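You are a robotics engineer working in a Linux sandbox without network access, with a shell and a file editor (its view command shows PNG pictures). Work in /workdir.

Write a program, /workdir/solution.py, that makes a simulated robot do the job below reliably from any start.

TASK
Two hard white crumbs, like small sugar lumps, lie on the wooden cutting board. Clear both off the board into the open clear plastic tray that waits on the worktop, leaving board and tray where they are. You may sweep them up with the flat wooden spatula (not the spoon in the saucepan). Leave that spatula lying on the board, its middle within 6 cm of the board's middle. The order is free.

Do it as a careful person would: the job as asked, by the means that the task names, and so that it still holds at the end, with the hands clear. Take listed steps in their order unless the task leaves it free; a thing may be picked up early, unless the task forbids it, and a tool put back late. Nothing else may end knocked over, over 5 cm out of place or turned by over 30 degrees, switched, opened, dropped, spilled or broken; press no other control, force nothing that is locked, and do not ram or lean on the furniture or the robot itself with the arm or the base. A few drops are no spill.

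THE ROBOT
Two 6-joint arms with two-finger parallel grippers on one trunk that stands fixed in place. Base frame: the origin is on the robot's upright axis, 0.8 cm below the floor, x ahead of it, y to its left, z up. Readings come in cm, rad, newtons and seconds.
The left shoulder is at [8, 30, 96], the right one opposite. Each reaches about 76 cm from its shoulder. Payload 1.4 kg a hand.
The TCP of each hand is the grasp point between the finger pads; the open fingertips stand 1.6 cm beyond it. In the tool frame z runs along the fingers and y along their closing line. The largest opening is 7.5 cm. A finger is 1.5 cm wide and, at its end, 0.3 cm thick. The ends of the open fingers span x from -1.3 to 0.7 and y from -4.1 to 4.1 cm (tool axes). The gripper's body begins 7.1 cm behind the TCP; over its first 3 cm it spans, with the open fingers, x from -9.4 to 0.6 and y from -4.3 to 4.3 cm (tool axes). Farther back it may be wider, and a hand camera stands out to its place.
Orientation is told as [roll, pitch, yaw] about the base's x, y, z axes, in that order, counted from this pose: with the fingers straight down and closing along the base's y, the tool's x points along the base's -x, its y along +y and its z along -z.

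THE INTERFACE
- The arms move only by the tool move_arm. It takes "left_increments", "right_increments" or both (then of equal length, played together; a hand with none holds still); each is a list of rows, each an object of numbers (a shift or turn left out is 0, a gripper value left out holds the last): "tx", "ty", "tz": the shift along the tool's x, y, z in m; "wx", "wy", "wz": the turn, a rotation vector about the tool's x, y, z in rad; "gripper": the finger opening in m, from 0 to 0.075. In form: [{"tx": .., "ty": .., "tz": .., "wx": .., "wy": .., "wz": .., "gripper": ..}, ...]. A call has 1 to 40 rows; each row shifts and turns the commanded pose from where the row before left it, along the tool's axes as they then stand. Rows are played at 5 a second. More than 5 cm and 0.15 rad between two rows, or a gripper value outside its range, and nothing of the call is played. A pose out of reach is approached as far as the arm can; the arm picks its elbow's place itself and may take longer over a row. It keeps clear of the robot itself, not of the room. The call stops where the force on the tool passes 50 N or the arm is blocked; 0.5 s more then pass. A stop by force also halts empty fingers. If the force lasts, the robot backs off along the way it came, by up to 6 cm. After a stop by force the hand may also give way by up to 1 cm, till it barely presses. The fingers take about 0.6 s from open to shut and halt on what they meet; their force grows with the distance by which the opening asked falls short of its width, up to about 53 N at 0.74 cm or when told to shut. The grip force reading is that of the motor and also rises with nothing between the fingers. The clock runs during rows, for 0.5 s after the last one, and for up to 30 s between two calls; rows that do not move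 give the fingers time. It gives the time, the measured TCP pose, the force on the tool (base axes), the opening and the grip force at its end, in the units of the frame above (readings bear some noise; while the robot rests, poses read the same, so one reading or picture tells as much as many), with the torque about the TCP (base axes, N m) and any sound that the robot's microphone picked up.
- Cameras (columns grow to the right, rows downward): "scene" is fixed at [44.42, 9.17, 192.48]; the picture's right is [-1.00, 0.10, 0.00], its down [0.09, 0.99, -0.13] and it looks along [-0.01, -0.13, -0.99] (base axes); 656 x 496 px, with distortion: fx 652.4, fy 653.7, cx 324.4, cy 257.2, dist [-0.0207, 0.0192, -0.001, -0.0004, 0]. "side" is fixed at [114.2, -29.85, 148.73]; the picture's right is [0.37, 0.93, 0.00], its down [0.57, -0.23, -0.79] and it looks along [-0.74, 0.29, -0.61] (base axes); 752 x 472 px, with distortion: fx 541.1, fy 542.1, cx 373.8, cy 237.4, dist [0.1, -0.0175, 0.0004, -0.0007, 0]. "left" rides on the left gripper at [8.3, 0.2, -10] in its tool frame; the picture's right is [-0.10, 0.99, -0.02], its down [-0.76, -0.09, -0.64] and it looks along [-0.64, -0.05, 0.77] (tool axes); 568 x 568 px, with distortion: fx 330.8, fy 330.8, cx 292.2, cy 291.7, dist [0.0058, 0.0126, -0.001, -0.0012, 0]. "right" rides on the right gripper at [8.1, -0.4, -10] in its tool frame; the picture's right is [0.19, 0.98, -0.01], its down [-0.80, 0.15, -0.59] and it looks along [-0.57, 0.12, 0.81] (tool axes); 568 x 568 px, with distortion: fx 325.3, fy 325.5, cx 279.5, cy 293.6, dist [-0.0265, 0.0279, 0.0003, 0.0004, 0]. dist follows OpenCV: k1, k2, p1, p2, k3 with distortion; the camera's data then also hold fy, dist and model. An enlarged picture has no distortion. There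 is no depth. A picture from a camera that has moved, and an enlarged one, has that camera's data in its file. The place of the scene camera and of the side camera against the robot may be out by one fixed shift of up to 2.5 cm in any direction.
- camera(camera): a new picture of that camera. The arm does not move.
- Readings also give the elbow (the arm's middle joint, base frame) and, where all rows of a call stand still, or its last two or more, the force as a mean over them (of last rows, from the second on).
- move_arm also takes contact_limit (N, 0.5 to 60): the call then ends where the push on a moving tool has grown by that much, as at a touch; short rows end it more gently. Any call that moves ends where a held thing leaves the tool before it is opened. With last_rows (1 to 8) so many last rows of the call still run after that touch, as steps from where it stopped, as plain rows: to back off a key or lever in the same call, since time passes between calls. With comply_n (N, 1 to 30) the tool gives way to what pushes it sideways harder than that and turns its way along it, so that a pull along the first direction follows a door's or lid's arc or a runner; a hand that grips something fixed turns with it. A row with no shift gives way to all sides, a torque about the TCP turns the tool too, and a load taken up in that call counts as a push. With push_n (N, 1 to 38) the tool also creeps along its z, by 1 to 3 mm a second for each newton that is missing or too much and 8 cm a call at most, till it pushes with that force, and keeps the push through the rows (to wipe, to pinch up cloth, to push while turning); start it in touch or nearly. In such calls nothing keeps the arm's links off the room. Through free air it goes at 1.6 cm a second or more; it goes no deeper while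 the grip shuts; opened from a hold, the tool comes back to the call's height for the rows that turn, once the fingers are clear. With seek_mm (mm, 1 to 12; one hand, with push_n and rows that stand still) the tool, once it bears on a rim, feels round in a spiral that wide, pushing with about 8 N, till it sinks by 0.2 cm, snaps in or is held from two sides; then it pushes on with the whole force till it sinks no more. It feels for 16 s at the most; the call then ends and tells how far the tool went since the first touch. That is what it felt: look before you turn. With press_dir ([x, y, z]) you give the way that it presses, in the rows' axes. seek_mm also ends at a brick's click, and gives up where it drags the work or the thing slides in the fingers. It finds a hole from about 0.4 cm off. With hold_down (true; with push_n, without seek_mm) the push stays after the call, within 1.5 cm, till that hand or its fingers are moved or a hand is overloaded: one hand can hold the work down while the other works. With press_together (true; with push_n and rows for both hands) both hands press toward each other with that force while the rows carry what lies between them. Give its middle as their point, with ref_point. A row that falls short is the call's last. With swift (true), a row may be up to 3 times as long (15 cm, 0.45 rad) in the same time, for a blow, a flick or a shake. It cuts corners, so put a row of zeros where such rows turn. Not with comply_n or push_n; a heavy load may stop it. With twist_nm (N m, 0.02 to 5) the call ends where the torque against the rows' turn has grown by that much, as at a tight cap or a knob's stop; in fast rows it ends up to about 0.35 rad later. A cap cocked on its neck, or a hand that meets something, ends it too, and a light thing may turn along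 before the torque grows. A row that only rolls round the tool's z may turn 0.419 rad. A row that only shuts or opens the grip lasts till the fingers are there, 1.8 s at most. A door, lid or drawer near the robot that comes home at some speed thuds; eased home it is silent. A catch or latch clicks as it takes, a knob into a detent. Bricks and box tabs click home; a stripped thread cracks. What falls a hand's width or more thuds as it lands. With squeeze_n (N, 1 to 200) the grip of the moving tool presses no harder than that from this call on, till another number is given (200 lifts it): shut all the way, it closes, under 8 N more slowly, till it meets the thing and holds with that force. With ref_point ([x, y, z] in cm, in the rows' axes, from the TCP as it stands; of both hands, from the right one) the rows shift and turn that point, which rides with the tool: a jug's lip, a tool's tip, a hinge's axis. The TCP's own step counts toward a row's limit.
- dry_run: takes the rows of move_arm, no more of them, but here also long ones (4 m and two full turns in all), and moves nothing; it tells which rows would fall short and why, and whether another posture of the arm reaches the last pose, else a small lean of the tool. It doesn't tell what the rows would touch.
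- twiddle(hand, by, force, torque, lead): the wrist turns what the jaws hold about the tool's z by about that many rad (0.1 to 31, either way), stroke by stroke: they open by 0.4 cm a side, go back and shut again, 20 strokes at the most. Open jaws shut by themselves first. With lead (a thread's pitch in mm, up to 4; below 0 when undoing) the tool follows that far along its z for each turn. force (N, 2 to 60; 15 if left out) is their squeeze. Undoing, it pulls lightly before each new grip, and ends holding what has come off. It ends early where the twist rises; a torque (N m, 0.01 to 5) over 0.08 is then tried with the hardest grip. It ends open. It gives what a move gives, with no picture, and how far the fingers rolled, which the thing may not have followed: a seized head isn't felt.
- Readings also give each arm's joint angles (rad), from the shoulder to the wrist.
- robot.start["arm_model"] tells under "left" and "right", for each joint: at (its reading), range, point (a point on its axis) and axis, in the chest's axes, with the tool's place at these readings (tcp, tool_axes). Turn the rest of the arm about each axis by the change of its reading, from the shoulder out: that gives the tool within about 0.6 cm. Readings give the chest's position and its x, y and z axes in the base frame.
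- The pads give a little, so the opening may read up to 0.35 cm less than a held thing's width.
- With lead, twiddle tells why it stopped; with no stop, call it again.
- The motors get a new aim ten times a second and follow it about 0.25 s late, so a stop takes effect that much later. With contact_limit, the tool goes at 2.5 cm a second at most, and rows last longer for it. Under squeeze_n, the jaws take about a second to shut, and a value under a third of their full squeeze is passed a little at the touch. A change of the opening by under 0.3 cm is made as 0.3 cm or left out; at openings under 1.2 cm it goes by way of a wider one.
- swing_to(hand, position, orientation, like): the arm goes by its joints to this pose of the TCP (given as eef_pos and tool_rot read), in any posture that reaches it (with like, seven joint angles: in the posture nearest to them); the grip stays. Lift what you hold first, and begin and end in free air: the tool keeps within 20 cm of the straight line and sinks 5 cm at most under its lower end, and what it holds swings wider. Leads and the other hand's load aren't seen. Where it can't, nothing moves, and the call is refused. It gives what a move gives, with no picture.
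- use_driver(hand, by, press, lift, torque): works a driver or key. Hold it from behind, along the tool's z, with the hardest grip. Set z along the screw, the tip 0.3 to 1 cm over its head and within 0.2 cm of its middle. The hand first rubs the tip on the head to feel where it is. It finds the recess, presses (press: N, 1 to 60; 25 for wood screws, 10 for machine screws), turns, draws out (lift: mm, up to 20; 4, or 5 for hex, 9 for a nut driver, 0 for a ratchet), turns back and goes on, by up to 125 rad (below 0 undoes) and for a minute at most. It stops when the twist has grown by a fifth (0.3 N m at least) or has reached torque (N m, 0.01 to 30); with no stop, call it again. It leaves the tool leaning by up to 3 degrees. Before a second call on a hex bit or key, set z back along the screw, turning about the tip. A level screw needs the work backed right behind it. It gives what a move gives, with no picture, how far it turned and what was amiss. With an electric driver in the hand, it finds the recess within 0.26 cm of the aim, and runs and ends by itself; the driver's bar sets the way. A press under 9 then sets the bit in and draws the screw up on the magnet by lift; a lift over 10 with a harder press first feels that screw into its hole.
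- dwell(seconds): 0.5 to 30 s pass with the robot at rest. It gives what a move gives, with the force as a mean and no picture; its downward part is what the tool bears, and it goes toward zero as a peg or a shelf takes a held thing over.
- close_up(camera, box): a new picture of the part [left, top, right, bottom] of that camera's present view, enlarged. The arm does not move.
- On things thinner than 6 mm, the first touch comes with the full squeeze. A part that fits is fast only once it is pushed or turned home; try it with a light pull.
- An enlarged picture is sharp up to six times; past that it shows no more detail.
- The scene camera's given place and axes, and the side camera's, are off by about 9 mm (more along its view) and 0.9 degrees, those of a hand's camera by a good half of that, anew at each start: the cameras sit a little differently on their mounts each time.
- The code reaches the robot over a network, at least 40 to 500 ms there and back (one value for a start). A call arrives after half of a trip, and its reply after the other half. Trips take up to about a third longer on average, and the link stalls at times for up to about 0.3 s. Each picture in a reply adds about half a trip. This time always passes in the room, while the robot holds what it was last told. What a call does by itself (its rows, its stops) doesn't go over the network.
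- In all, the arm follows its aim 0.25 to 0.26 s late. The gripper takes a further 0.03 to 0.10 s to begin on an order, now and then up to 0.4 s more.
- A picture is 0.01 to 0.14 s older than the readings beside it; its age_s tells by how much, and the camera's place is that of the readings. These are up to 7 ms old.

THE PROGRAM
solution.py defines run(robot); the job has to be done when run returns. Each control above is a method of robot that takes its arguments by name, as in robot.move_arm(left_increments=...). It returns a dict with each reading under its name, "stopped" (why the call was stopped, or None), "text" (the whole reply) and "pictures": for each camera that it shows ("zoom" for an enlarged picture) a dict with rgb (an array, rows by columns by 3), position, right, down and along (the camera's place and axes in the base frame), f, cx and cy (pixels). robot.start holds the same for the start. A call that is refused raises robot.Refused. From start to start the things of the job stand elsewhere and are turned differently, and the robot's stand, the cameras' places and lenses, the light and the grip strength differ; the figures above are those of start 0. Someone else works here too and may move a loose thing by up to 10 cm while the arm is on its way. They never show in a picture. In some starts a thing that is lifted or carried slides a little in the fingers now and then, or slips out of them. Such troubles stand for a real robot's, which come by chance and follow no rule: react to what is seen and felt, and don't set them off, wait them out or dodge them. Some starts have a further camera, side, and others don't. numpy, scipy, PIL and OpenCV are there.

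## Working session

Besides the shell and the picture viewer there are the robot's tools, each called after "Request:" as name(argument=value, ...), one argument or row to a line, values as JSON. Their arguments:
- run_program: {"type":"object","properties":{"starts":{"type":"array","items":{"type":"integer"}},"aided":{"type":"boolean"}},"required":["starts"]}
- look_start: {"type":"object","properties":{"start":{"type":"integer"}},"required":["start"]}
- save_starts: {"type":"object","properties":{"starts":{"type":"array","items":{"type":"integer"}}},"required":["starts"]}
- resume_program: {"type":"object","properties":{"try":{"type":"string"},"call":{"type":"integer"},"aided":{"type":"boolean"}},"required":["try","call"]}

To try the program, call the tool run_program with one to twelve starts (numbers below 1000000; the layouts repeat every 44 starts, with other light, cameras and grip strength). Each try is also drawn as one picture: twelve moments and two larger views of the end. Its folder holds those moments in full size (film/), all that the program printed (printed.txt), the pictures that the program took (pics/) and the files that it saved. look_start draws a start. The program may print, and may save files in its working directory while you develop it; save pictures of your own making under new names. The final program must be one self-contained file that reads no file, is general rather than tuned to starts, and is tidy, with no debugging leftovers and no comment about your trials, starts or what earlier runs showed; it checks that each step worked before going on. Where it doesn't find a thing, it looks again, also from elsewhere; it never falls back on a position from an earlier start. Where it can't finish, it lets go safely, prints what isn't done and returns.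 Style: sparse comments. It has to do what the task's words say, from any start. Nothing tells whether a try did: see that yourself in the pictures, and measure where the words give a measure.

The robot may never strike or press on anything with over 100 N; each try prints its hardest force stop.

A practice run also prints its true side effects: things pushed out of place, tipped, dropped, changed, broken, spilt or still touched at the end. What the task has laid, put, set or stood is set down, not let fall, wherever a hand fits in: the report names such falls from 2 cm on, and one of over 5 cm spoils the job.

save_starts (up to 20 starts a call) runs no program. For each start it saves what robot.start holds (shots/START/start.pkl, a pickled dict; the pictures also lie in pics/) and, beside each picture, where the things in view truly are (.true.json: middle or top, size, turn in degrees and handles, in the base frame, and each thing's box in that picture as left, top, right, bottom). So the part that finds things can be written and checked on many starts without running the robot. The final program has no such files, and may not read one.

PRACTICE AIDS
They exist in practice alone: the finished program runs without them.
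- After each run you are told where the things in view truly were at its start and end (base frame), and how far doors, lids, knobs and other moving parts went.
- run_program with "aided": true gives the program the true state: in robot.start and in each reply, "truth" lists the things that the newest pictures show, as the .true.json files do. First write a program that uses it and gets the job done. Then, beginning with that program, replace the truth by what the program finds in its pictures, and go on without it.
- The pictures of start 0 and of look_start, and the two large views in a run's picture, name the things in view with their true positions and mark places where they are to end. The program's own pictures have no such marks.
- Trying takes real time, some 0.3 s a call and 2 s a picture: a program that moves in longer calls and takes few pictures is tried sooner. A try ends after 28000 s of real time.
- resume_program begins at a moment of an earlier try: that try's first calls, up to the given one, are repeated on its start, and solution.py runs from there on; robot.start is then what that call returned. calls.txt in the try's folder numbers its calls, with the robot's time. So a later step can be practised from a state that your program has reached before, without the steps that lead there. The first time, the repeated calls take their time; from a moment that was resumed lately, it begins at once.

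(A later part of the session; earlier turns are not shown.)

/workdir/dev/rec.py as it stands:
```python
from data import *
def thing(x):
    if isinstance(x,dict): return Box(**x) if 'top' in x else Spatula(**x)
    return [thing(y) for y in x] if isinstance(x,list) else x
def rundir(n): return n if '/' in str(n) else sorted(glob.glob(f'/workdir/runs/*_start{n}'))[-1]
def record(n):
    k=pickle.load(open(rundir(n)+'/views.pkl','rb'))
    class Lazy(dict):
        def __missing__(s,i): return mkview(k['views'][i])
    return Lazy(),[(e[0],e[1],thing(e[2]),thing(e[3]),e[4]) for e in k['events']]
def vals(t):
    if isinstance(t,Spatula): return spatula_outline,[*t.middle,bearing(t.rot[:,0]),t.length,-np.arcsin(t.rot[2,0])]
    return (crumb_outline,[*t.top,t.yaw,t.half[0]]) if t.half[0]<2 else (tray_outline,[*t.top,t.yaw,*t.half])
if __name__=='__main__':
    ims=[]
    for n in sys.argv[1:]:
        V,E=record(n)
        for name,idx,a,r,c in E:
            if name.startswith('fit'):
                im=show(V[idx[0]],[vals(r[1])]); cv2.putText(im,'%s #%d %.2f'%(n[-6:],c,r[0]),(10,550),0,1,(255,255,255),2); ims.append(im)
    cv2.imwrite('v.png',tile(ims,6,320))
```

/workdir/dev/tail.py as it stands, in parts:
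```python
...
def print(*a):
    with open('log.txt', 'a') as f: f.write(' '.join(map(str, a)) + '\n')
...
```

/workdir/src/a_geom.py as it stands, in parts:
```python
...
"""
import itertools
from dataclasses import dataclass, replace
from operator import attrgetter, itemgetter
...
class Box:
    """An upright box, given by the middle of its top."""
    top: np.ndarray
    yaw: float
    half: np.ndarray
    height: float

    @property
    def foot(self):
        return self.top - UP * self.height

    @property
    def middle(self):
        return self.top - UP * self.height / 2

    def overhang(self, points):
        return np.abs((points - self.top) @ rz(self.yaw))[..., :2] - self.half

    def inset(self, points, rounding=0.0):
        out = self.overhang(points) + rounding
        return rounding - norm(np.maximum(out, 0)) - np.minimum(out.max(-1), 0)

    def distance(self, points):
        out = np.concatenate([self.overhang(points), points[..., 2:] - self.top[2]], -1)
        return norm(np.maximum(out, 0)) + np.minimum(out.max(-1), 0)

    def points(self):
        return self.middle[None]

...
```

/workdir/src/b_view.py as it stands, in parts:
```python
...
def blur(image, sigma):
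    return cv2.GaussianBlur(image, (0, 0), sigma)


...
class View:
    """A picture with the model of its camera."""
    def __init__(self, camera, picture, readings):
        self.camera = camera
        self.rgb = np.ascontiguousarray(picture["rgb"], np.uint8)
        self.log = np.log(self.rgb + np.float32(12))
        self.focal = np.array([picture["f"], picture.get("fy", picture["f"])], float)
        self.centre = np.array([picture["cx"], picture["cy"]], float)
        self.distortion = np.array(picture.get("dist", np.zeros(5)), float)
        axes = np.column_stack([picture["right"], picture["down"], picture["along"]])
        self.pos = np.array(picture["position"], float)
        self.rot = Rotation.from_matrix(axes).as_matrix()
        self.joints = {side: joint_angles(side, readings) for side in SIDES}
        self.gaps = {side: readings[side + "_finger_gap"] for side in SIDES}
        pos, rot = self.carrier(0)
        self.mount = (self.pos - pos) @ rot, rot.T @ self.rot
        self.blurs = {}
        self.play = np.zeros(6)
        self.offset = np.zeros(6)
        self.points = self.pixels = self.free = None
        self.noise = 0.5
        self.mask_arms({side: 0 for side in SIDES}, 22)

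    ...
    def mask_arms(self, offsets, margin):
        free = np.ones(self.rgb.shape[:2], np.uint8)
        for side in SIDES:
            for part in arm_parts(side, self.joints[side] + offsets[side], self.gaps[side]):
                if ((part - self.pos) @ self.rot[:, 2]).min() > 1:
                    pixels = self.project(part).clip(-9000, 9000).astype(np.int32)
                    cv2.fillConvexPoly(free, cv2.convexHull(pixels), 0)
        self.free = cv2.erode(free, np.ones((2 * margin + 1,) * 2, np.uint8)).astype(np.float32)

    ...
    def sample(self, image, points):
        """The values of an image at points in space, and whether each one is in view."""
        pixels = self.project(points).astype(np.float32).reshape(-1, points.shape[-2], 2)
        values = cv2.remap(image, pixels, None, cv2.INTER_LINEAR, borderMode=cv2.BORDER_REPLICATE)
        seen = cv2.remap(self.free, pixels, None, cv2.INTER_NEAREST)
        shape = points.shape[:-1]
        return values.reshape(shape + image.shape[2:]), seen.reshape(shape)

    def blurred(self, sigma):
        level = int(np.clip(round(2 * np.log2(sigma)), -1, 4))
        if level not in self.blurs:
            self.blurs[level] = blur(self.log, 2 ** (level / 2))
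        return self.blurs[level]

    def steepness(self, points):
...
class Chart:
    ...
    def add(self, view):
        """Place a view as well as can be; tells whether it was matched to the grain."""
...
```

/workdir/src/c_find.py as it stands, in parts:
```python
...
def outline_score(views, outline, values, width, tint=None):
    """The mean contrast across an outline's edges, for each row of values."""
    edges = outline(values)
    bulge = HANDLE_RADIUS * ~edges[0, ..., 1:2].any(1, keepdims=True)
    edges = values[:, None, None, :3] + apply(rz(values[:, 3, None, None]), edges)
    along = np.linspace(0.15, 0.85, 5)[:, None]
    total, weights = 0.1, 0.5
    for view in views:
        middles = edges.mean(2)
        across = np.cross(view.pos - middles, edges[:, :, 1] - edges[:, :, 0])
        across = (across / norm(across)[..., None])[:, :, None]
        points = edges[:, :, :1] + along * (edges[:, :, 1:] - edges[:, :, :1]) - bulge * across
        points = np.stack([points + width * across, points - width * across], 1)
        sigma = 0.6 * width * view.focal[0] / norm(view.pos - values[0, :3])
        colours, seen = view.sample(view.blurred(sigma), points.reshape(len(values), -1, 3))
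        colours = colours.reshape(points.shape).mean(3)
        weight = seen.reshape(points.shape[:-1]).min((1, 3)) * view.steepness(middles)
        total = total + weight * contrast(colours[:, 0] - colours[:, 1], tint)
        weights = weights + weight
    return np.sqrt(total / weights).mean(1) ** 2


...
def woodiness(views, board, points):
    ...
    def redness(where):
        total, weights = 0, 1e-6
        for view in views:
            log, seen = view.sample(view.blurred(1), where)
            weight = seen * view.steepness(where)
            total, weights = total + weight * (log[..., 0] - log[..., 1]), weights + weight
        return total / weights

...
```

```bash
cd /workdir && cat dev/data.py dev/vis.py dev/lay.py && ls runs | tr '\n' ' ' && du -sh runs && df -h . | tail -1 && cat runs/011_start217/log.txt | cut -c1-190 | head -150
```

```text
from main import *
import main, pickle, time, sys, glob
from vis import tile
from lay import layout
np.set_printoptions(suppress=True,precision=2,linewidth=200)
RUNS={int(d.split('start')[1]):d for d in sorted(glob.glob('/workdir/runs/009_*')+glob.glob('/workdir/runs/010_*'))}
def mkview(d):
    v=View.__new__(View); v.__dict__.update(d); v.free=v.free.astype(np.float32); v.log=np.log(v.rgb+np.float32(12)); v.blurs={}; return v
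def load(n):
    d=RUNS.get(n,n)
    k=pickle.load(open(d+'/views.pkl','rb')); start,calls=pickle.load(open(d+'/calls.pkl','rb'))
    th={}
    for r in [start]+[c[2] for c in calls]:
        t=r.get('truth') or []
        for a in (t['things'] if isinstance(t,dict) else t): th.setdefault((a['name'],tuple(np.round(np.array(a.get('centre',a.get('top')))/2))),a)
    T=lambda n:[t for k,t in th.items() if k[0]==n]
    return [mkview(x) for x in k['views']],Box(**k['board']),T
def show(v,things):
    im=v.rgb[...,::-1].copy()
    for o,x in things:
        x=np.asarray(x,float)
        e=x[:3]+apply(rz(x[3]),o(x[None])[0])
        for a,b in v.project(e).clip(-3000,3000): cv2.line(im,tuple((16*(a+(b-a)*.3)).astype(int)),tuple((16*(a+(b-a)*.7)).astype(int)),(0,255,0),1,cv2.LINE_AA,4)
    return im
import sys; sys.path.insert(0,'/workdir/dev')
from kin import *
from builtins import print
class Cam:
    def __init__(s,p):
        s.pos=np.array(p['position'],float); s.R=np.column_stack([p['right'],p['down'],p['along']])
        u,_,v=np.linalg.svd(s.R); s.R=u@v
        s.f=np.array([p['f'],p.get('fy',p['f'])]); s.c=np.array([p['cx'],p['cy']]); s.k=np.array(p.get('dist',np.zeros(5)),float); s.rgb=p['rgb']
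    def project(s,P):
        q=(np.asarray(P,float)-s.pos)@s.R; z=np.maximum(q[...,2],1e-3); x,y=q[...,0]/z,q[...,1]/z
        r=np.minimum(x*x+y*y,3); k=s.k; g=1+k[0]*r+k[1]*r*r
        return np.stack([x*g+2*k[2]*x*y+k[3]*(r+2*x*x),y*g+k[2]*(r+2*y*y)+2*k[3]*x*y],-1)*s.f+s.c
    def ray(s,uv):
        K=np.array([[s.f[0],0,s.c[0]],[0,s.f[1],s.c[1]],[0,0,1]])
        n=cv2.undistortPoints(np.asarray(uv,float).reshape(-1,1,2),K,s.k).reshape(-1,2)
        return np.column_stack([n,np.ones(len(n))])@s.R.T
    def ortho(s,c,yaw,w,h,res):
        x,y=np.meshgrid(np.arange(-w/2,w/2,res),-np.arange(-h/2,h/2,res))
        P=np.stack([x,y,0*x],-1)@rz(yaw).T+c; uv=s.project(P).astype(np.float32)
        return cv2.remap(s.rgb,uv[...,0],uv[...,1],cv2.INTER_CUBIC)
def rect(c,size,yaw,z=None,n=10):
    t=np.linspace(-1,1,n); o=np.ones(n)
    P=np.vstack([np.c_[t,-o],np.c_[o,t],np.c_[-t,o],np.c_[-o,-t]])*np.array(size[:2])/2
    P=np.c_[P,np.zeros(len(P))]@rz(np.radians(yaw)).T+c
    if z is not None: P[:,2]=z
    return P
def draw(im,cam,P,col=(0,255,0),closed=True):
    uv=np.clip(cam.project(P),-5000,5000); cv2.polylines(im,[np.round(uv*16).astype(np.int32)],closed,col,1,cv2.LINE_AA,4)
def overlay(cam,T):
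    im=cam.rgb[:,:,::-1].copy()
    b=T('board')[0]; draw(im,cam,rect(b['top'],b['size'],b['yaw']))
    for n in ['sugar cube','food box','wooden spatula']:
        for c in T(n): draw(im,cam,rect(c['centre'],c['size'],c['yaw'],c['foot_top_z'][1]))
    return im
def tile(ims,cols,w=None):
    if w: ims=[cv2.resize(i,(w,int(w*i.shape[0]/i.shape[1])),interpolation=cv2.INTER_AREA) for i in ims]
    H=max(i.shape[0] for i in ims);W=max(i.shape[1] for i in ims)
    ims=[cv2.copyMakeBorder(i,0,H-i.shape[0],0,W-i.shape[1],0) for i in ims]
    while len(ims)%cols: ims.append(ims[0]*0)
    return np.vstack([np.hstack(ims[i:i+cols]) for i in range(0,len(ims),cols)])
import json,glob,numpy as np
def layout(i):
    th={}
    for f in glob.glob(f'/workdir/shots/{i%44}/pics/*.true.json'):
        for t in json.load(open(f))['things']: th[(t['name'],tuple(t.get('centre',t.get('top'))))]=t
    return lambda n:[t for k,t in th.items() if k[0]==n]
004_start10 005_start10 005_start11 005_start12 006_start10 007_start0 007_start10 007_start15 007_start2 007_start8 007_start9 008_start0 008_start10 008_start15 008_start9 009_start179 009_start185 009_start212 010_start176 010_start178 010_start181 010_start189 010_start193 010_start198 010_start204 010_start207 010_start211 010_start215 010_start217 010_start219 011_start184 011_start186 011_start204 011_start217 012_start184 012_start217 1.7G	runs
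/dev/vda        252G  3.5G   78G   5% /
    #1 3s l [ 28.5   29.98 119.78] dp [-0.03  0.05 -0.29] dq [0.3 0.1 0.4 0.2 0.3 0.2] F [-0.2, 0.2, -0.7] gap 1.9 
    #3 7s r [ 28.59 -30.08 119.67] dp [ 0.06  0.03 -0.4 ] dq [ 0.1  0.3  0.5  0.2  0.  -0.1] F [1.2, -2.5, 0.7] gap 1.48 
OBSERVE #4 [] t6
    #7 11s l [ 26.54  20.61 119.96] dp [ 0.05 -0.02 -0.11] dq [-0.   0.2  0.1  0.1 -0.   0. ] F [0.2, 2.0, -2.1] gap 0.0 
    #9 13s l [ 28.55  29.85 119.96] dp [ 0.02 -0.08 -0.12] dq [-0.4  0.3 -0.1  0.3 -0.3 -0.2] F [0.1, -1.4, -0.8] gap 0.0 
    #10 16s r [ 24.15 -16.71 119.97] dp [-0.05  0.01 -0.1 ] dq [0.1 0.1 0.1 0.2 0.  0. ] F [0.4, -0.2, -0.5] gap 0.0 
    #12 18s r [ 28.55 -30.03 120.06] dp [ 0.02  0.09 -0.02] dq [ 0.6  0.   0.1 -0.1  0.5  0.2] F [0.7, -0.1, 0.4] gap 0.0 
  guess_crumbs [2.11, [63.41 -4.37 87.7 ]]
    #13 22s r [ 26.45 -20.92 120.07] dp [-0.12 -0.1   0.  ] dq [-0.3 -0.2  0.1  0.2 -0.2  0. ] F [0.5, -1.4, 0.2] gap 0.0 
    #14 27s r [ 50.56  -6.46 111.84] dp [-0.43 -0.04  0.48] dq [ 0.1 -1.4  1.3 -0.4 -0.  -0.3] F [-5.0, -3.2, -2.1] gap 0.0 
  guess_crumbs [2.63, [63.41 -4.37 87.7 ]]
    #16 35s r [ 49.76 -13.   107.12] dp [ 0.07  0.07 -0.51] dq [ 0.2  1.  -0.6  0.6  0.4  0.3] F [6.3, 2.5, 3.1] gap 0.0 
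  #17 view5 right True 99 play 0.4 noise 0.48 z 88.26
    #18 41s r [ 52.08  -7.4  111.29] dp [-0.05 -0.03 -0.09] dq [-0.   0.2 -0.4  0.4 -0.2  0.6] F [-4.1, -2.7, -4.5] gap 0.0 
  #19 view6 right True 103 play 1.3 noise 0.46 z 88.18
  find_board Box([ 64.51 -13.52  88.18] 72 [29.19 20.86] h2.1)
    #20 45s r [ 46.95 -16.68 119.51] dp [ 0.07  0.31 -0.5 ] dq [ 0.2  0.3  0.4 -0.1 -0.3 -0.1] F [4.6, 2.9, 5.0] gap 0.0 
  #21 view7 right True 80 play 0.7 noise 0.33 z 88.18
    #22 54s r [ 59.3  -17.14  99.42] dp [-0.17  0.07 -0.01] dq [ 0.2 -0.5  0.9 -0.3  0.3  0.1] F [-0.7, 0.9, -1.2] gap 0.0 
  #23 view8 right True 52 play 0.6 noise 0.37 z 87.84
    #24 58s r [ 49.78 -22.72 116.2 ] dp [ 0.35  0.08 -0.28] dq [ 0.2  0.8 -0.5 -0.2  0.3 -0.3] F [3.0, -0.1, 2.7] gap 0.0 
  #25 view9 right True 66 play 0.9 noise 0.27 z 87.86
    #26 61s r [ 39.37 -20.07 115.08] dp [ 0.09 -0.   -0.06] dq [-0.1  0.7 -0.7  0.7 -0.2 -0.2] F [2.6, -0.3, 2.9] gap 0.0 
  #27 view10 right True 78 play 1.5 noise 0.30 z 87.84
    #28 68s r [ 28.12 -30.91 119.99] dp [-0.07  0.12 -0.03] dq [ 0.5  0.1 -0.1  0.3  0.3  0.3] F [-0.5, 0.9, -1.7] gap 0.0 
  #30 view11 scene True 75 play 0.0 noise 0.51 z 88.11
  #31 view12 side True 77 play 0.0 noise 0.34 z 88.24
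    #32 75s l [ 25.27  18.46 120.04] dp [-0.06  0.03 -0.03] dq [ 0.   0.1 -0.1  0.3  0.1  0.2] F [0.3, 1.7, 0.3] gap 0.0 
    #33 80s l [ 50.81   5.44 116.05] dp [-0.14  0.24  0.4 ] dq [ 0.2 -0.9  0.6 -0.3  0.4 -0.3] F [-0.2, 0.1, 1.8] gap 0.0 
  #34 view13 left True 56 play 0.2 noise 0.34 z 88.07
    #35 86s l [ 46.22  10.13 110.61] dp [ 0.16 -0.17 -0.38] dq [-0.2  0.9 -0.6  0.4 -0.2  0.3] F [4.5, -3.9, 3.9] gap 0.0 
  #36 view14 left True 75 play 0.9 noise 0.39 z 87.91
    #37 92s l [ 55.63   1.57 100.17] dp [-0.12  0.08  0.76] dq [-0.  -1.1  0.4 -0.1 -0.2  0.1] F [-0.3, -0.7, 1.6] gap 0.0 
  #38 view15 left True 74 play 0.7 noise 0.32 z 87.80
    #39 97s l [ 47.93   3.21 112.09] dp [ 0.24 -0.14 -0.59] dq [-0.2  0.6  0.1 -0.3 -0.5  0.3] F [1.2, -0.1, -0.1] gap 0.0 
  #40 view16 left True 64 play 0.7 noise 0.30 z 87.78
  find_board Box([ 64.36 -15.99  87.93] 83 [30.83 20.93] h2.1)
  find_tray [0.59, 0.35, 0.28]Box([62.    6.73 91.58] 2 [15.63  8.69] h5.8)
    #41 114s l [ 53.03   8.   109.51] dp [ 0.17  0.03 -0.63] dq [ 0.2  0.6  0.2 -0.1  0.3 -0.1] F [1.4, 0.4, 0.3] gap 0.0 
  #42 view17 left True 63 play 1.2 noise 0.32 z 87.93
    #43 122s l [ 48.18   5.35 106.26] dp [ 0.02 -0.14 -0.49] dq [-0.1  0.8 -0.4  0.4  0.   0.3] F [5.5, -2.8, 2.7] gap 0.0 
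  #44 view18 left True 17 play 1.6 noise 0.44 z 87.93
  find_tray [0.61, 0.37, 0.33, 0.61]Box([62.02  6.73 91.57] 2 [15.61  8.67] h5.8)
  find_spatula [0.70, 0.25, 0.44, 0.32, 0.43, 0.36]Spat([44.73 -3.99 86.46] 88 p0.00 L28.3)
    #45 141s l [ 38.79  -2.33 109.9 ] dp [ 0.2  -0.16 -0.22] dq [ 0.1  0.7 -0.5 -0.1  0.1 -0.4] F [2.8, -3.8, 3.3] gap 0.0 
  #46 view19 left True 20 play 1.8 noise 0.27 z 87.93
    #48 152s l [ 40.71   3.94 107.08] dp [ 0.17 -0.03 -0.4 ] dq [-0.   0.8 -0.5  0.3 -0.3  0.2] F [3.1, -1.5, 1.7] gap 0.0 
  #49 view20 left True 66 play 1.4 noise 0.32 z 87.93
  find_spatula [0.71, 0.71, 0.27, 0.40, 0.43, 0.46, 0.37]Spat([44.73 -4.   86.47] 88 p0.00 L28.3)
  find_crumbs [Box([61.   -4.75 88.99] -4 [1.48 1.48] h1.1), Box([70.46 -5.91 89.01] -4 [1.47 1.47] h1.1)]
PICK_CRUMB #49 [Plan(right 0.7 [60.27 -4.75 89.48] tilt 0.68), Box([61.   -4.75 88.99] -4 [1.48 1.48] h1.1)] t170
    #50 176s l [ 28.57  29.92 120.38] dp [ 0.1  -0.04 -0.05] dq [-0.4  0.3 -0.1  0.1 -0.5 -0.4] F [-0.6, 1.4, -3.7] gap 0.0 
    #52 178s r [ 26.59 -21.75 119.94] dp [-0.04  0.04 -0.08] dq [ 0.2  0.2 -0.1  0.3  0.2  0.2] F [0.1, -1.6, -5.7] gap 0.0 
    #53 180s r [ 26.61 -21.81 120.02] dp [-0.02 -0.03 -0.  ] dq [ 0.1  0.1 -0.1  0.2  0.2  0.2] F [-0.2, 0.9, -2.4] gap 4.26 
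    #54 184s r [60.25 -4.93 93.69] dp [-0.01 -0.18  0.71] dq [-0.1 -0.7 -0.1  0.4 -0.  -0.1] F [-9.5, -6.4, -2.6] gap 4.26 
    #55 185s r [60.33 -4.72 93.19] dp [ 0.05 -0.14  0.92] dq [-0.2 -0.8 -0.2  0.3 -0.2 -0.2] F [-3.8, -3.2, 0.0] gap 4.26 
  #56 view21 right True 23 play 1.5 noise 0.58 z 87.93
  fit_crumb [0.48, Box([61.1  -4.76 88.99] -4 [1.48 1.48] h1.1)]
   lower #56 [[60.37 -4.76 89.48], ndarray, 0.30] t192
    #57 187s r [60.08 -4.51 90.54] dp [-0.22  0.13 -0.03] dq [ 0.1  0.3 -0.7  0.9 -0.4 -0.1] F [-1.8, -0.8, -0.2] gap 4.26 
    #58 188s r [60.37 -4.76 90.51] dp [-0.21  0.14 -1.01] dq [ 0.2  0.8  0.4 -0.2 -0.2 -0.1] F [6.3, 2.9, 1.1] gap 4.26 
    #59 189s r [60.63 -4.75 92.01] dp [ 0.07  0.16 -0.49] dq [ 0.1  1.1 -1.1  0.4 -0.   0. ] F [13.4, 6.9, 2.2] gap 4.26 
    #60 190s r [60.14 -4.99 89.66] dp [-0.16 -0.06 -1.01] dq [ 0.   0.7  0.5 -0.3  0.  -0.1] F [6.3, 3.6, 0.9] gap 4.26 
    #61 191s r [60.42 -4.7  90.64] dp [-0.1   0.   -0.56] dq [ 0.1  0.3  0.4 -0.3  0.1 -0.2] F [-6.5, -3.2, -2.4] gap 4.26 
    #62 192s r [60.38 -4.86 90.46] dp [-0.09 -0.1  -0.28] dq [ 0.  -0.1  0.6 -0.3  0.1 -0.2] F [-4.5, -1.9, -0.1] gap 4.26 
    #63 193s r [60.49 -4.66 90.01] dp [0.02 0.   0.05] dq [ 0.1 -0.4  0.7 -0.6  0.2 -0.2] F [11.2, 6.0, 1.1] gap 4.26 
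    #64 194s r [60.43 -4.69 89.61] dp [-0.04 -0.03  0.15] dq [ 0.1 -0.2  0.2  0.   0.2 -0.2] F [-3.7, -2.3, 0.7] gap 4.26 
    #65 198s r [60.5  -4.55 89.61] dp [0.03 0.11 0.15] dq [ 0.1 -0.3  0.4 -0.5 -0.1 -0.1] F [9.0, 4.3, 3.0] gap 1.33 
    #66 199s r [60.55 -4.53 93.61] dp [0.05 0.02 0.5 ] dq [ 0.  -0.4 -0.2  0.1  0.   0. ] F [-8.9, -5.6, -1.3] gap 1.33 
DROP_CRUMB #66 [Plan(right 5.4 [58.72  6.26 92.94] tilt 0.88)] t205
    #67 205s r [58.88  5.98 94.25] dp [ 0.17 -0.27 -0.99] dq [-0.3  1.1 -0.5  0.4  0.1  0.2] F [-1.2, -0.3, -0.2] gap 1.33 
    #68 206s r [58.65  6.27 94.83] dp [ 0.11 -0.25 -1.4 ] dq [-0.2  1.4 -0.4  0.5  0.2  0.1] F [2.4, -0.4, -2.6] gap 1.33 
  #69 view22 right False 0 play 0.0 noise 0.50 z 87.93
  #70 view23 scene True 26 play 0.0 noise 0.65 z 87.93
  #71 view24 side True 30 play 0.0 noise 0.50 z 87.93
  fit_tray [0.46, Box([62.08  6.72 91.65] 2 [15.74  8.64] h5.9)]
    #72 208s r [58.65  6.44 95.16] dp [ 0.04 -0.08 -0.98] dq [-0.1  1.  -0.3  0.3 -0.   0.3] F [12.3, 8.3, 2.5] gap 1.33 
    #73 209s r [58.68  6.21 95.17] dp [-0.01 -0.13 -0.55] dq [-0.1  0.6 -0.3  0.5  0.   0.2] F [-8.3, -4.8, -3.0] gap 1.33 
    #74 210s r [58.72  6.37 94.16] dp [-0.02 -0.03 -0.23] dq [ 0.   0.3 -0.3  0.3  0.2  0.2] F [5.1, 3.7, 1.6] gap 1.33 
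    #75 211s r [58.74  6.25 93.91] dp [-0.   -0.04 -0.15] dq [ 0.   0.   0.2 -0.1  0.2  0.2] F [-0.2, -0.9, -0.8] gap 1.33 
    #76 212s r [58.72  6.23 93.13] dp [-0.01 -0.07  0.03] dq [ 0.  -0.2  0.3 -0.1  0.3  0.1] F [3.2, 2.0, 2.1] gap 1.33 
    #77 213s r [58.58  6.36 93.16] dp [-0.15  0.03  0.26] dq [ 0.1 -0.4  0.1  0.3  0.1 -0. ] F [-13.6, -8.4, -2.6] gap 1.33 
    #78 215s r [58.78  6.34 93.39] dp [0.05 0.   0.48] dq [ 0.  -0.4 -0.2  0.1  0.1 -0. ] F [0.2, 0.5, 0.7] gap 2.32 
    #79 216s r [58.75  6.17 93.67] dp [ 0.07 -0.09  0.32] dq [-0.1 -0.6  0.7 -0.6 -0.1 -0.2] F [1.2, -0.1, 0.1] gap 2.32 
    #80 217s r [58.66  6.36 94.93] dp [0.01 0.01 0.51] dq [ 0.  -1.   1.2 -1.  -0.  -0.1] F [-5.5, -3.4, -1.3] gap 2.32 
    #81 219s r [58.66  6.39 99.05] dp [-0.    0.03  0.62] dq [ 0.  -0.1 -0.8  0.5 -0.1 -0.1] F [-12.7, -8.6, -3.2] gap 2.32 
OBSERVE #81 [] t228
    #82 225s r [ 54.65 -10.96 110.02] dp [ 0.35  0.16 -0.58] dq [ 0.3  1.1 -0.7 -0.1  0.5 -0.2] F [5.8, 0.7, 2.8] gap 0.0 
  #83 view25 right True 21 play 0.9 noise 0.47 z 87.93
    #84 228s r [ 44.16 -12.61 111.58] dp [ 0.41 -0.04 -0.24] dq [-0.3  0.6 -0.1 -0.5 -0.4 -0.3] F [4.2, -0.1, 3.5] gap 0.0 
  #85 view26 right True 64 play 0.9 noise 0.35 z 87.93
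    #87 239s r [ 43.87  -7.49 109.52] dp [ 0.12  0.08 -0.31] dq [-0.1  0.9 -0.8  0.5 -0.2  0.4] F [3.6, 2.8, 3.1] gap 0.0 
  #88 view27 right True 22 play 0.6 noise 0.46 z 87.93
    #89 242s r [ 50.03  -1.06 110.89] dp [ 0.01 -0.12 -0.03] dq [-0.2 -0.2  0.2 -0.  -0.4  0. ] F [1.8, 1.5, 1.3] gap 0.0 
  #90 view28 right True 68 play 0.8 noise 0.35 z 87.93
    #91 248s r [ 28.18 -30.72 119.9 ] dp [-0.02  0.06 -0.01] dq [ 0.3  0.2 -0.2  0.3  0.2  0. ] F [-1.1, 2.2, -4.6] gap 0.0 
  #93 view29 scene True 76 play 0.0 noise 0.46 z 87.93
  #94 view30 side True 76 play 0.0 noise 0.34 z 87.93
  find_tray [0.58, 0.33, 0.36, 0.58]Box([62.02  6.8  91.66] 1 [15.61  8.78] h5.9)
  find_spatula [0.70, 0.70, 0.12, 0.27, 0.35, 0.44, 0.45]Spat([44.75 -3.86 86.45] 87 p0.00 L28.6)
  find_crumbs [Box([59.43  7.13 87.38] 54 [1.44 1.44] h1.2), Box([70.47 -5.91 89.06] -6 [1.45 1.45] h1.1)]
PICK_SPATULA #94 [Plan(right 5.6 [44.7  -4.81 87.51] tilt 0.60)] t268
    #95 263s r [ 26.47 -21.67 119.88] dp [-0.08 -0.11 -0.03] dq [-0.3  0.  -0.1  0.3 -0.1  0.1] F [0.0, -2.8, -3.4] gap 0.0 
    #96 264s r [ 26.46 -21.58 119.9 ] dp [-0.09 -0.02 -0.01] dq [-0.1  0.  -0.1  0.3 -0.1  0.1] F [-0.3, 0.0, 1.2] gap 3.19 
    #97 268s r [44.94 -4.93 91.64] dp [ 0.23 -0.13  0.63] dq [-0.1 -0.7 -0.3  0.1  0.4  0.1] F [2.5, 1.3, 2.3] gap 3.19 
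    #98 268s r [44.68 -4.79 90.86] dp [ 0.22 -0.1   0.48] dq [-0.  -0.6 -0.2  0.   0.6  0.3] F [-0.2, -1.4, 1.2] gap 3.19 
  #99 view31 right False 0 play 0.0 noise 0.50 z 87.93
  fit_spatula [0.27, Spat([44.3  -3.93 86.45] 88 p0.00 L28.6)]
   lower #99 [[44.27 -4.88 87.51], ndarray, 1.30] t282
    #100 270s r [44.14 -4.87 89.2 ] dp [ 0.11 -0.08  0.18] dq [-0.2 -0.2 -0.  -0.  -0.1  0.1] F [-3.5, -1.9, -0.2] gap 3.19 
    #101 271s r [44.1  -4.88 89.24] dp [-0.06 -0.08 -0.08] dq [-0.2  0.   0.2  0.  -0.3 -0.1] F [-0.8, -1.4, -1.1] gap 3.19 
    #102 272s r [44.14 -4.93 89.22] dp [-0.19 -0.14 -0.37] dq [-0.2  0.3  0.4  0.1 -0.3 -0.2] F [-5.6, -1.9, -1.9] gap 3.19 
    #103 273s r [44.71 -4.75 89.1 ] dp [ 0.24 -0.01  0.53] dq [-0.3 -0.2 -0.7  0.6 -0.3 -0.3] F [1.4, 0.2, 1.4] gap 3.19 
    #104 274s r [44.25 -4.88 88.18] dp [ 0.23 -0.01  0.49] dq [-0.1 -0.6 -0.  -0.2  0.1  0. ] F [-1.5, 0.4, 1.4] gap 3.19 
    #105 275s r [44.13 -4.95 87.68] dp [ 0.1  -0.08  0.47] dq [ 0.  -0.8  0.1 -0.1  0.5  0.2] F [-1.4, -1.5, 1.5] gap 3.19 
    #106 276s r [44.16 -4.93 87.61] dp [ 0.13 -0.06  0.89] dq [ 0.  -1.  -0.5  0.8  0.5  0.2] F [0.9, -0.3, 3.7] gap 3.19 
    #107 277s r [44.2  -4.91 87.66] dp [ 0.18 -0.04  1.44] dq [ 0.  -1.5 -1.   1.6  0.5  0.2] F [2.5, 0.1, 6.4] gap 3.19 
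    #108 280s r [43.38 -4.9  87.51] dp [-0.64 -0.03  1.29] dq [-0.1 -1.6 -0.3  2.4 -1.1  0.6] F [-4.1, -2.2, 5.2] gap 0.99 
    #109 281s r [43.18 -5.16 90.9 ] dp [-0.2  -0.26 -1.11] dq [-0.1  0.9  0.9 -0.4  0.2 -0.1] F [-1.1, 0.7, -1.5] gap 0.99 
SWEEP #109 [Plan(right 2.4 [ 63.15 -17.07  91.74] tilt 0.97), Box([70.47 -5.91 89.06] -6 [1.45 1.45] h1.1)] t297
    #110 288s r [ 70.56 -18.55  95.8 ] dp [-0.23  0.22  0.56] dq [ 0.2 -0.7 -0.1  0.8 -0.1  0.4] F [0.7, 0.2, 1.0] gap 0.99 
    #111 289s r [ 70.71 -18.76  95.02] dp [-0.29  0.24  0.33] dq [ 0.2 -0.6 -0.   0.9 -0.3  0.6] F [-1.3, 0.9, 1.3] gap 0.99 
  #112 view32 right True 23 play 2.2 noise 1.39 z 87.93
   lower #112 [[ 70.79 -18.77  91.74], ndarray, int] t305
    #113 290s r [ 70.94 -18.93  93.85] dp [-0.13  0.09  0.44] dq [ 0.2 -0.4 -0.5  1.2  0.3 -0.2] F [-1.2, 0.5, 0.5] gap 0.99 
    #114 291s r [ 70.77 -18.79  93.32] dp [-0.15  0.07  0.01] dq [ 0.2 -0.2  0.1  0.5  0.3 -0.3] F [2.3, 0.9, 0.7] gap 0.99 
    #115 292s r [ 70.68 -18.77  93.26] dp [-0.25  0.08 -0.47] dq [ 0.2 -0.   0.5  0.3  0.2 -0.2] F [-1.0, 0.7, -0.2] gap 0.99 
    #116 293s r [ 70.89 -18.73  93.51] dp [-0.15  0.12  0.59] dq [ 0.2 -0.6 -0.6  1.5  0.1 -0.2] F [-2.8, 0.4, 0.1] gap 0.99 
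    #117 294s r [ 70.78 -18.73  92.42] dp [-0.15  0.17  0.57] dq [ 0.2 -0.7  0.   0.6  0.  -0.1] F [1.3, 1.1, 1.3] gap 0.99 
    #118 295s r [ 70.77 -18.88  91.78] dp [-0.16  0.06  0.41] dq [ 0.1 -0.6  0.1  0.6 -0.1 -0.1] F [2.6, 1.3, 0.6] gap 0.99 
    #119 296s r [ 70.74 -18.76  91.66] dp [-0.21  0.07  0.42] dq [ 0.1 -0.6 -0.2  1.2 -0.2 -0.1] F [3.8, 0.1, 1.2] gap 0.99 
    #120 297s r [ 70.11 -18.59  91.14] dp [ 0.39 -0.04 -0.1 ] dq [-0.2  0.8 -0.9 -0.4 -0.5  0.5] F [7.5, 1.8, 0.1] gap 0.99 
    #121 299s r [ 68.19 -18.21  91.45] dp [ 0.36 -0.02 -0.27] dq [-0.2  0.9 -0.6 -0.7 -0.4  0.4] F [8.0, 0.6, -0.3] gap 0.95 
    #122 300s r [ 66.92 -18.08  91.48] dp [ 0.32 -0.16 -0.42] dq [-0.3  1.  -0.8 -0.1 -0.3  0.2] F [6.2, 1.4, 0.1] gap 0.95 
    #123 301s r [ 65.52 -17.58  91.49] dp [ 0.15 -0.09 -0.56] dq [-0.2  0.9 -0.4 -0.  -0.2  0. ] F [6.8, 1.6, 0.2] gap 0.95 
    #124 302s r [ 64.3  -17.35  91.43] dp [ 0.03 -0.07 -0.76] dq [-0.2  0.9 -0.6  0.8 -0.4 -0.2] F [6.0, 0.2, -0.2] gap 0.95 
    #125 303s r [ 63.01 -17.15  91.38] dp [-0.1  -0.14 -1.01] dq [-0.2  0.9 -0.1  0.5 -0.5 -0. ] F [8.9, 0.6, -1.4] gap 0.95 
    #126 305s r [ 63.84 -17.12  92.93] dp [-0.38  0.03 -0.83] dq [ 0.1  0.2  0.8  0.  -0.1  0.5] F [-3.7, -0.1, -2.8] gap 0.99 
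    #127 306s r [ 63.54 -17.14  94.92] dp [-0.3  -0.01 -1.51] dq [ 0.1  0.9  1.  -0.4  0.   0. ] F [-0.5, -0.1, -1.9] gap 0.99 
    #128 311s r [ 62.59 -16.99  93.48] dp [-0.01  0.11  0.44] dq [ 0.3 -1.2  1.5 -1.   0.6 -0.1] F [6.9, 1.7, 2.4] gap 0.99 
    #129 312s r [ 62.51 -17.11  92.93] dp [-0.08  0.11  0.34] dq [ 0.3 -0.8  0.8 -0.3  0.5  0.1] F [-14.7, -1.2, -2.9] gap 0.99 
  #130 view33 right True 30 play 1.4 noise 0.35 z 87.93
  #131 view34 scene True 39 play 0.0 noise 0.46 z 87.93
  #132 view35 side False 0 play 0.0 noise 0.50 z 87.93
  find_crumbs [Box([ 53.73 -30.05  89.14] 33 [1.51 1.51] h1.2), Box([64.17 -4.43 89.07] -15 [1.43 1.43] h1.1)]
LAY_SPATULA #132 [Plan(right 1.4 [ 62.58 -16.38  89.53] tilt 0.60)] t339
    #133 317s r [ 62.43 -16.6   92.44] dp [-0.15 -0.22 -0.6 ] dq [-0.2 -0.2  1.4 -0.5  0.1 -0. ] F [6.1, 0.8, 0.8] gap 0.99 
    #134 318s r [ 62.71 -16.34  93.68] dp [-0.01 -0.19  0.05] dq [-0.2  0.2 -0.5  0.5 -0.1 -0. ] F [-9.6, -1.1, -3.4] gap 0.99 
  #135 view36 right True 32 play 1.1 noise 0.54 z 87.93
   lower #135 [[ 62.58 -16.38  89.53], ndarray, 0.30] t346
```

```bash
cd /workdir && python - <<'E'
import re
def sub(f,a,b,n=1):
    s=open(f).read(); assert s.count(a)>=1,(f,a); open(f,'w').write(s.replace(a,b))
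f='src/b_view.py'
sub(f,'''        self.log = np.log(self.rgb + np.float32(12))
''','')
sub(f,'''np.ones((2 * margin + 1,) * 2, np.uint8)).astype(np.float32)''','''np.ones((2 * margin + 1,) * 2, np.uint8))''')
sub(f,'''    def blurred(self, sigma):
        level = int(np.clip(round(2 * np.log2(sigma)), -1, 4))
        if level not in self.blurs:
            self.blurs[level] = blur(self.log, 2 ** (level / 2))
        return self.blurs[level]
''','''    @property
    def log(self):
        return np.log1p(self.rgb / np.float32(12))

    @functools.lru_cache(maxsize=40)
    def blurred(self, level):
        return cv2.convertScaleAbs(blur(self.log, 2 ** (level / 2)), alpha=80)

    def colours(self, points, sigma):
        values, seen = self.sample(self.blurred(round(np.clip(2 * np.log2(sigma), -1, 4))), points)
        return values / np.float32(80), seen
''')
sub(f,'''        self.blurs = {}
''','')
sub('src/a_geom.py','import itertools\n','import functools\nimport itertools\n')
f='src/c_find.py'
sub(f,'view.sample(view.blurred(sigma), points.reshape(len(values), -1, 3))','view.colours(points.reshape(len(values), -1, 3), sigma)')
sub(f,'view.sample(view.blurred(1), where)','view.colours(where, 1)')
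E
cat > dev/mem.py <<'E'
from rec import *
import tracemalloc, resource
V,E=record(217)
tracemalloc.start()
seen=set()
for name,idx,a,r,c in E:
    if name in seen or name=='find_board': continue
    seen.add(name); vs=[V[i] for i in idx]
    tracemalloc.reset_peak(); b=tracemalloc.get_traced_memory()[0]; t=time.time()
    getattr(main,name)(vs,*a); print(name,len(vs),'base %.0f peak +%.0f'%(b/1e6,(tracemalloc.get_traced_memory()[1]-b)/1e6),'%.1fs'%(time.time()-t))
print(View.blurred.cache_info())
E
sed -i 's/; v.free=v.free.astype(np.float32); v.log=np.log(v.rgb+np.float32(12)); v.blurs={}; return v/; return v/' dev/data.py; sh dev/build.sh dev/tail.py; cd dev; python mem.py
```

```text
Traceback (most recent call last):
  File "/workdir/dev/mem.py", line 3, in <module>
    V,E=record(217)
        ~~~~~~^^^^^
  File "/workdir/dev/rec.py", line 7, in record
    k=pickle.load(open(rundir(n)+'/views.pkl','rb'))
                  ~~~~^^^^^^^^^^^^^^^^^^^^^^^^^^^^^
FileNotFoundError: [Errno 2] No such file or directory: '/workdir/runs/012_start217/views.pkl'
```

```bash
cd /workdir/dev; sed -i 's/record(217)/record("\/workdir\/runs\/011_start217")/' mem.py; python mem.py
```

```text
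guess_crumbs 4 base 0 peak +78 1.8s
find_tray 17 base 0 peak +115 3.0s
find_spatula 19 base 40 peak +139 9.0s
find_crumbs 21 base 39 peak +86 11.5s
fit_crumb 1 base 39 peak +8 0.0s
fit_tray 3 base 39 peak +9 0.2s
fit_spatula 1 base 40 peak +9 0.1s
CacheInfo(hits=4731, misses=1093, maxsize=40, currsize=40)
```

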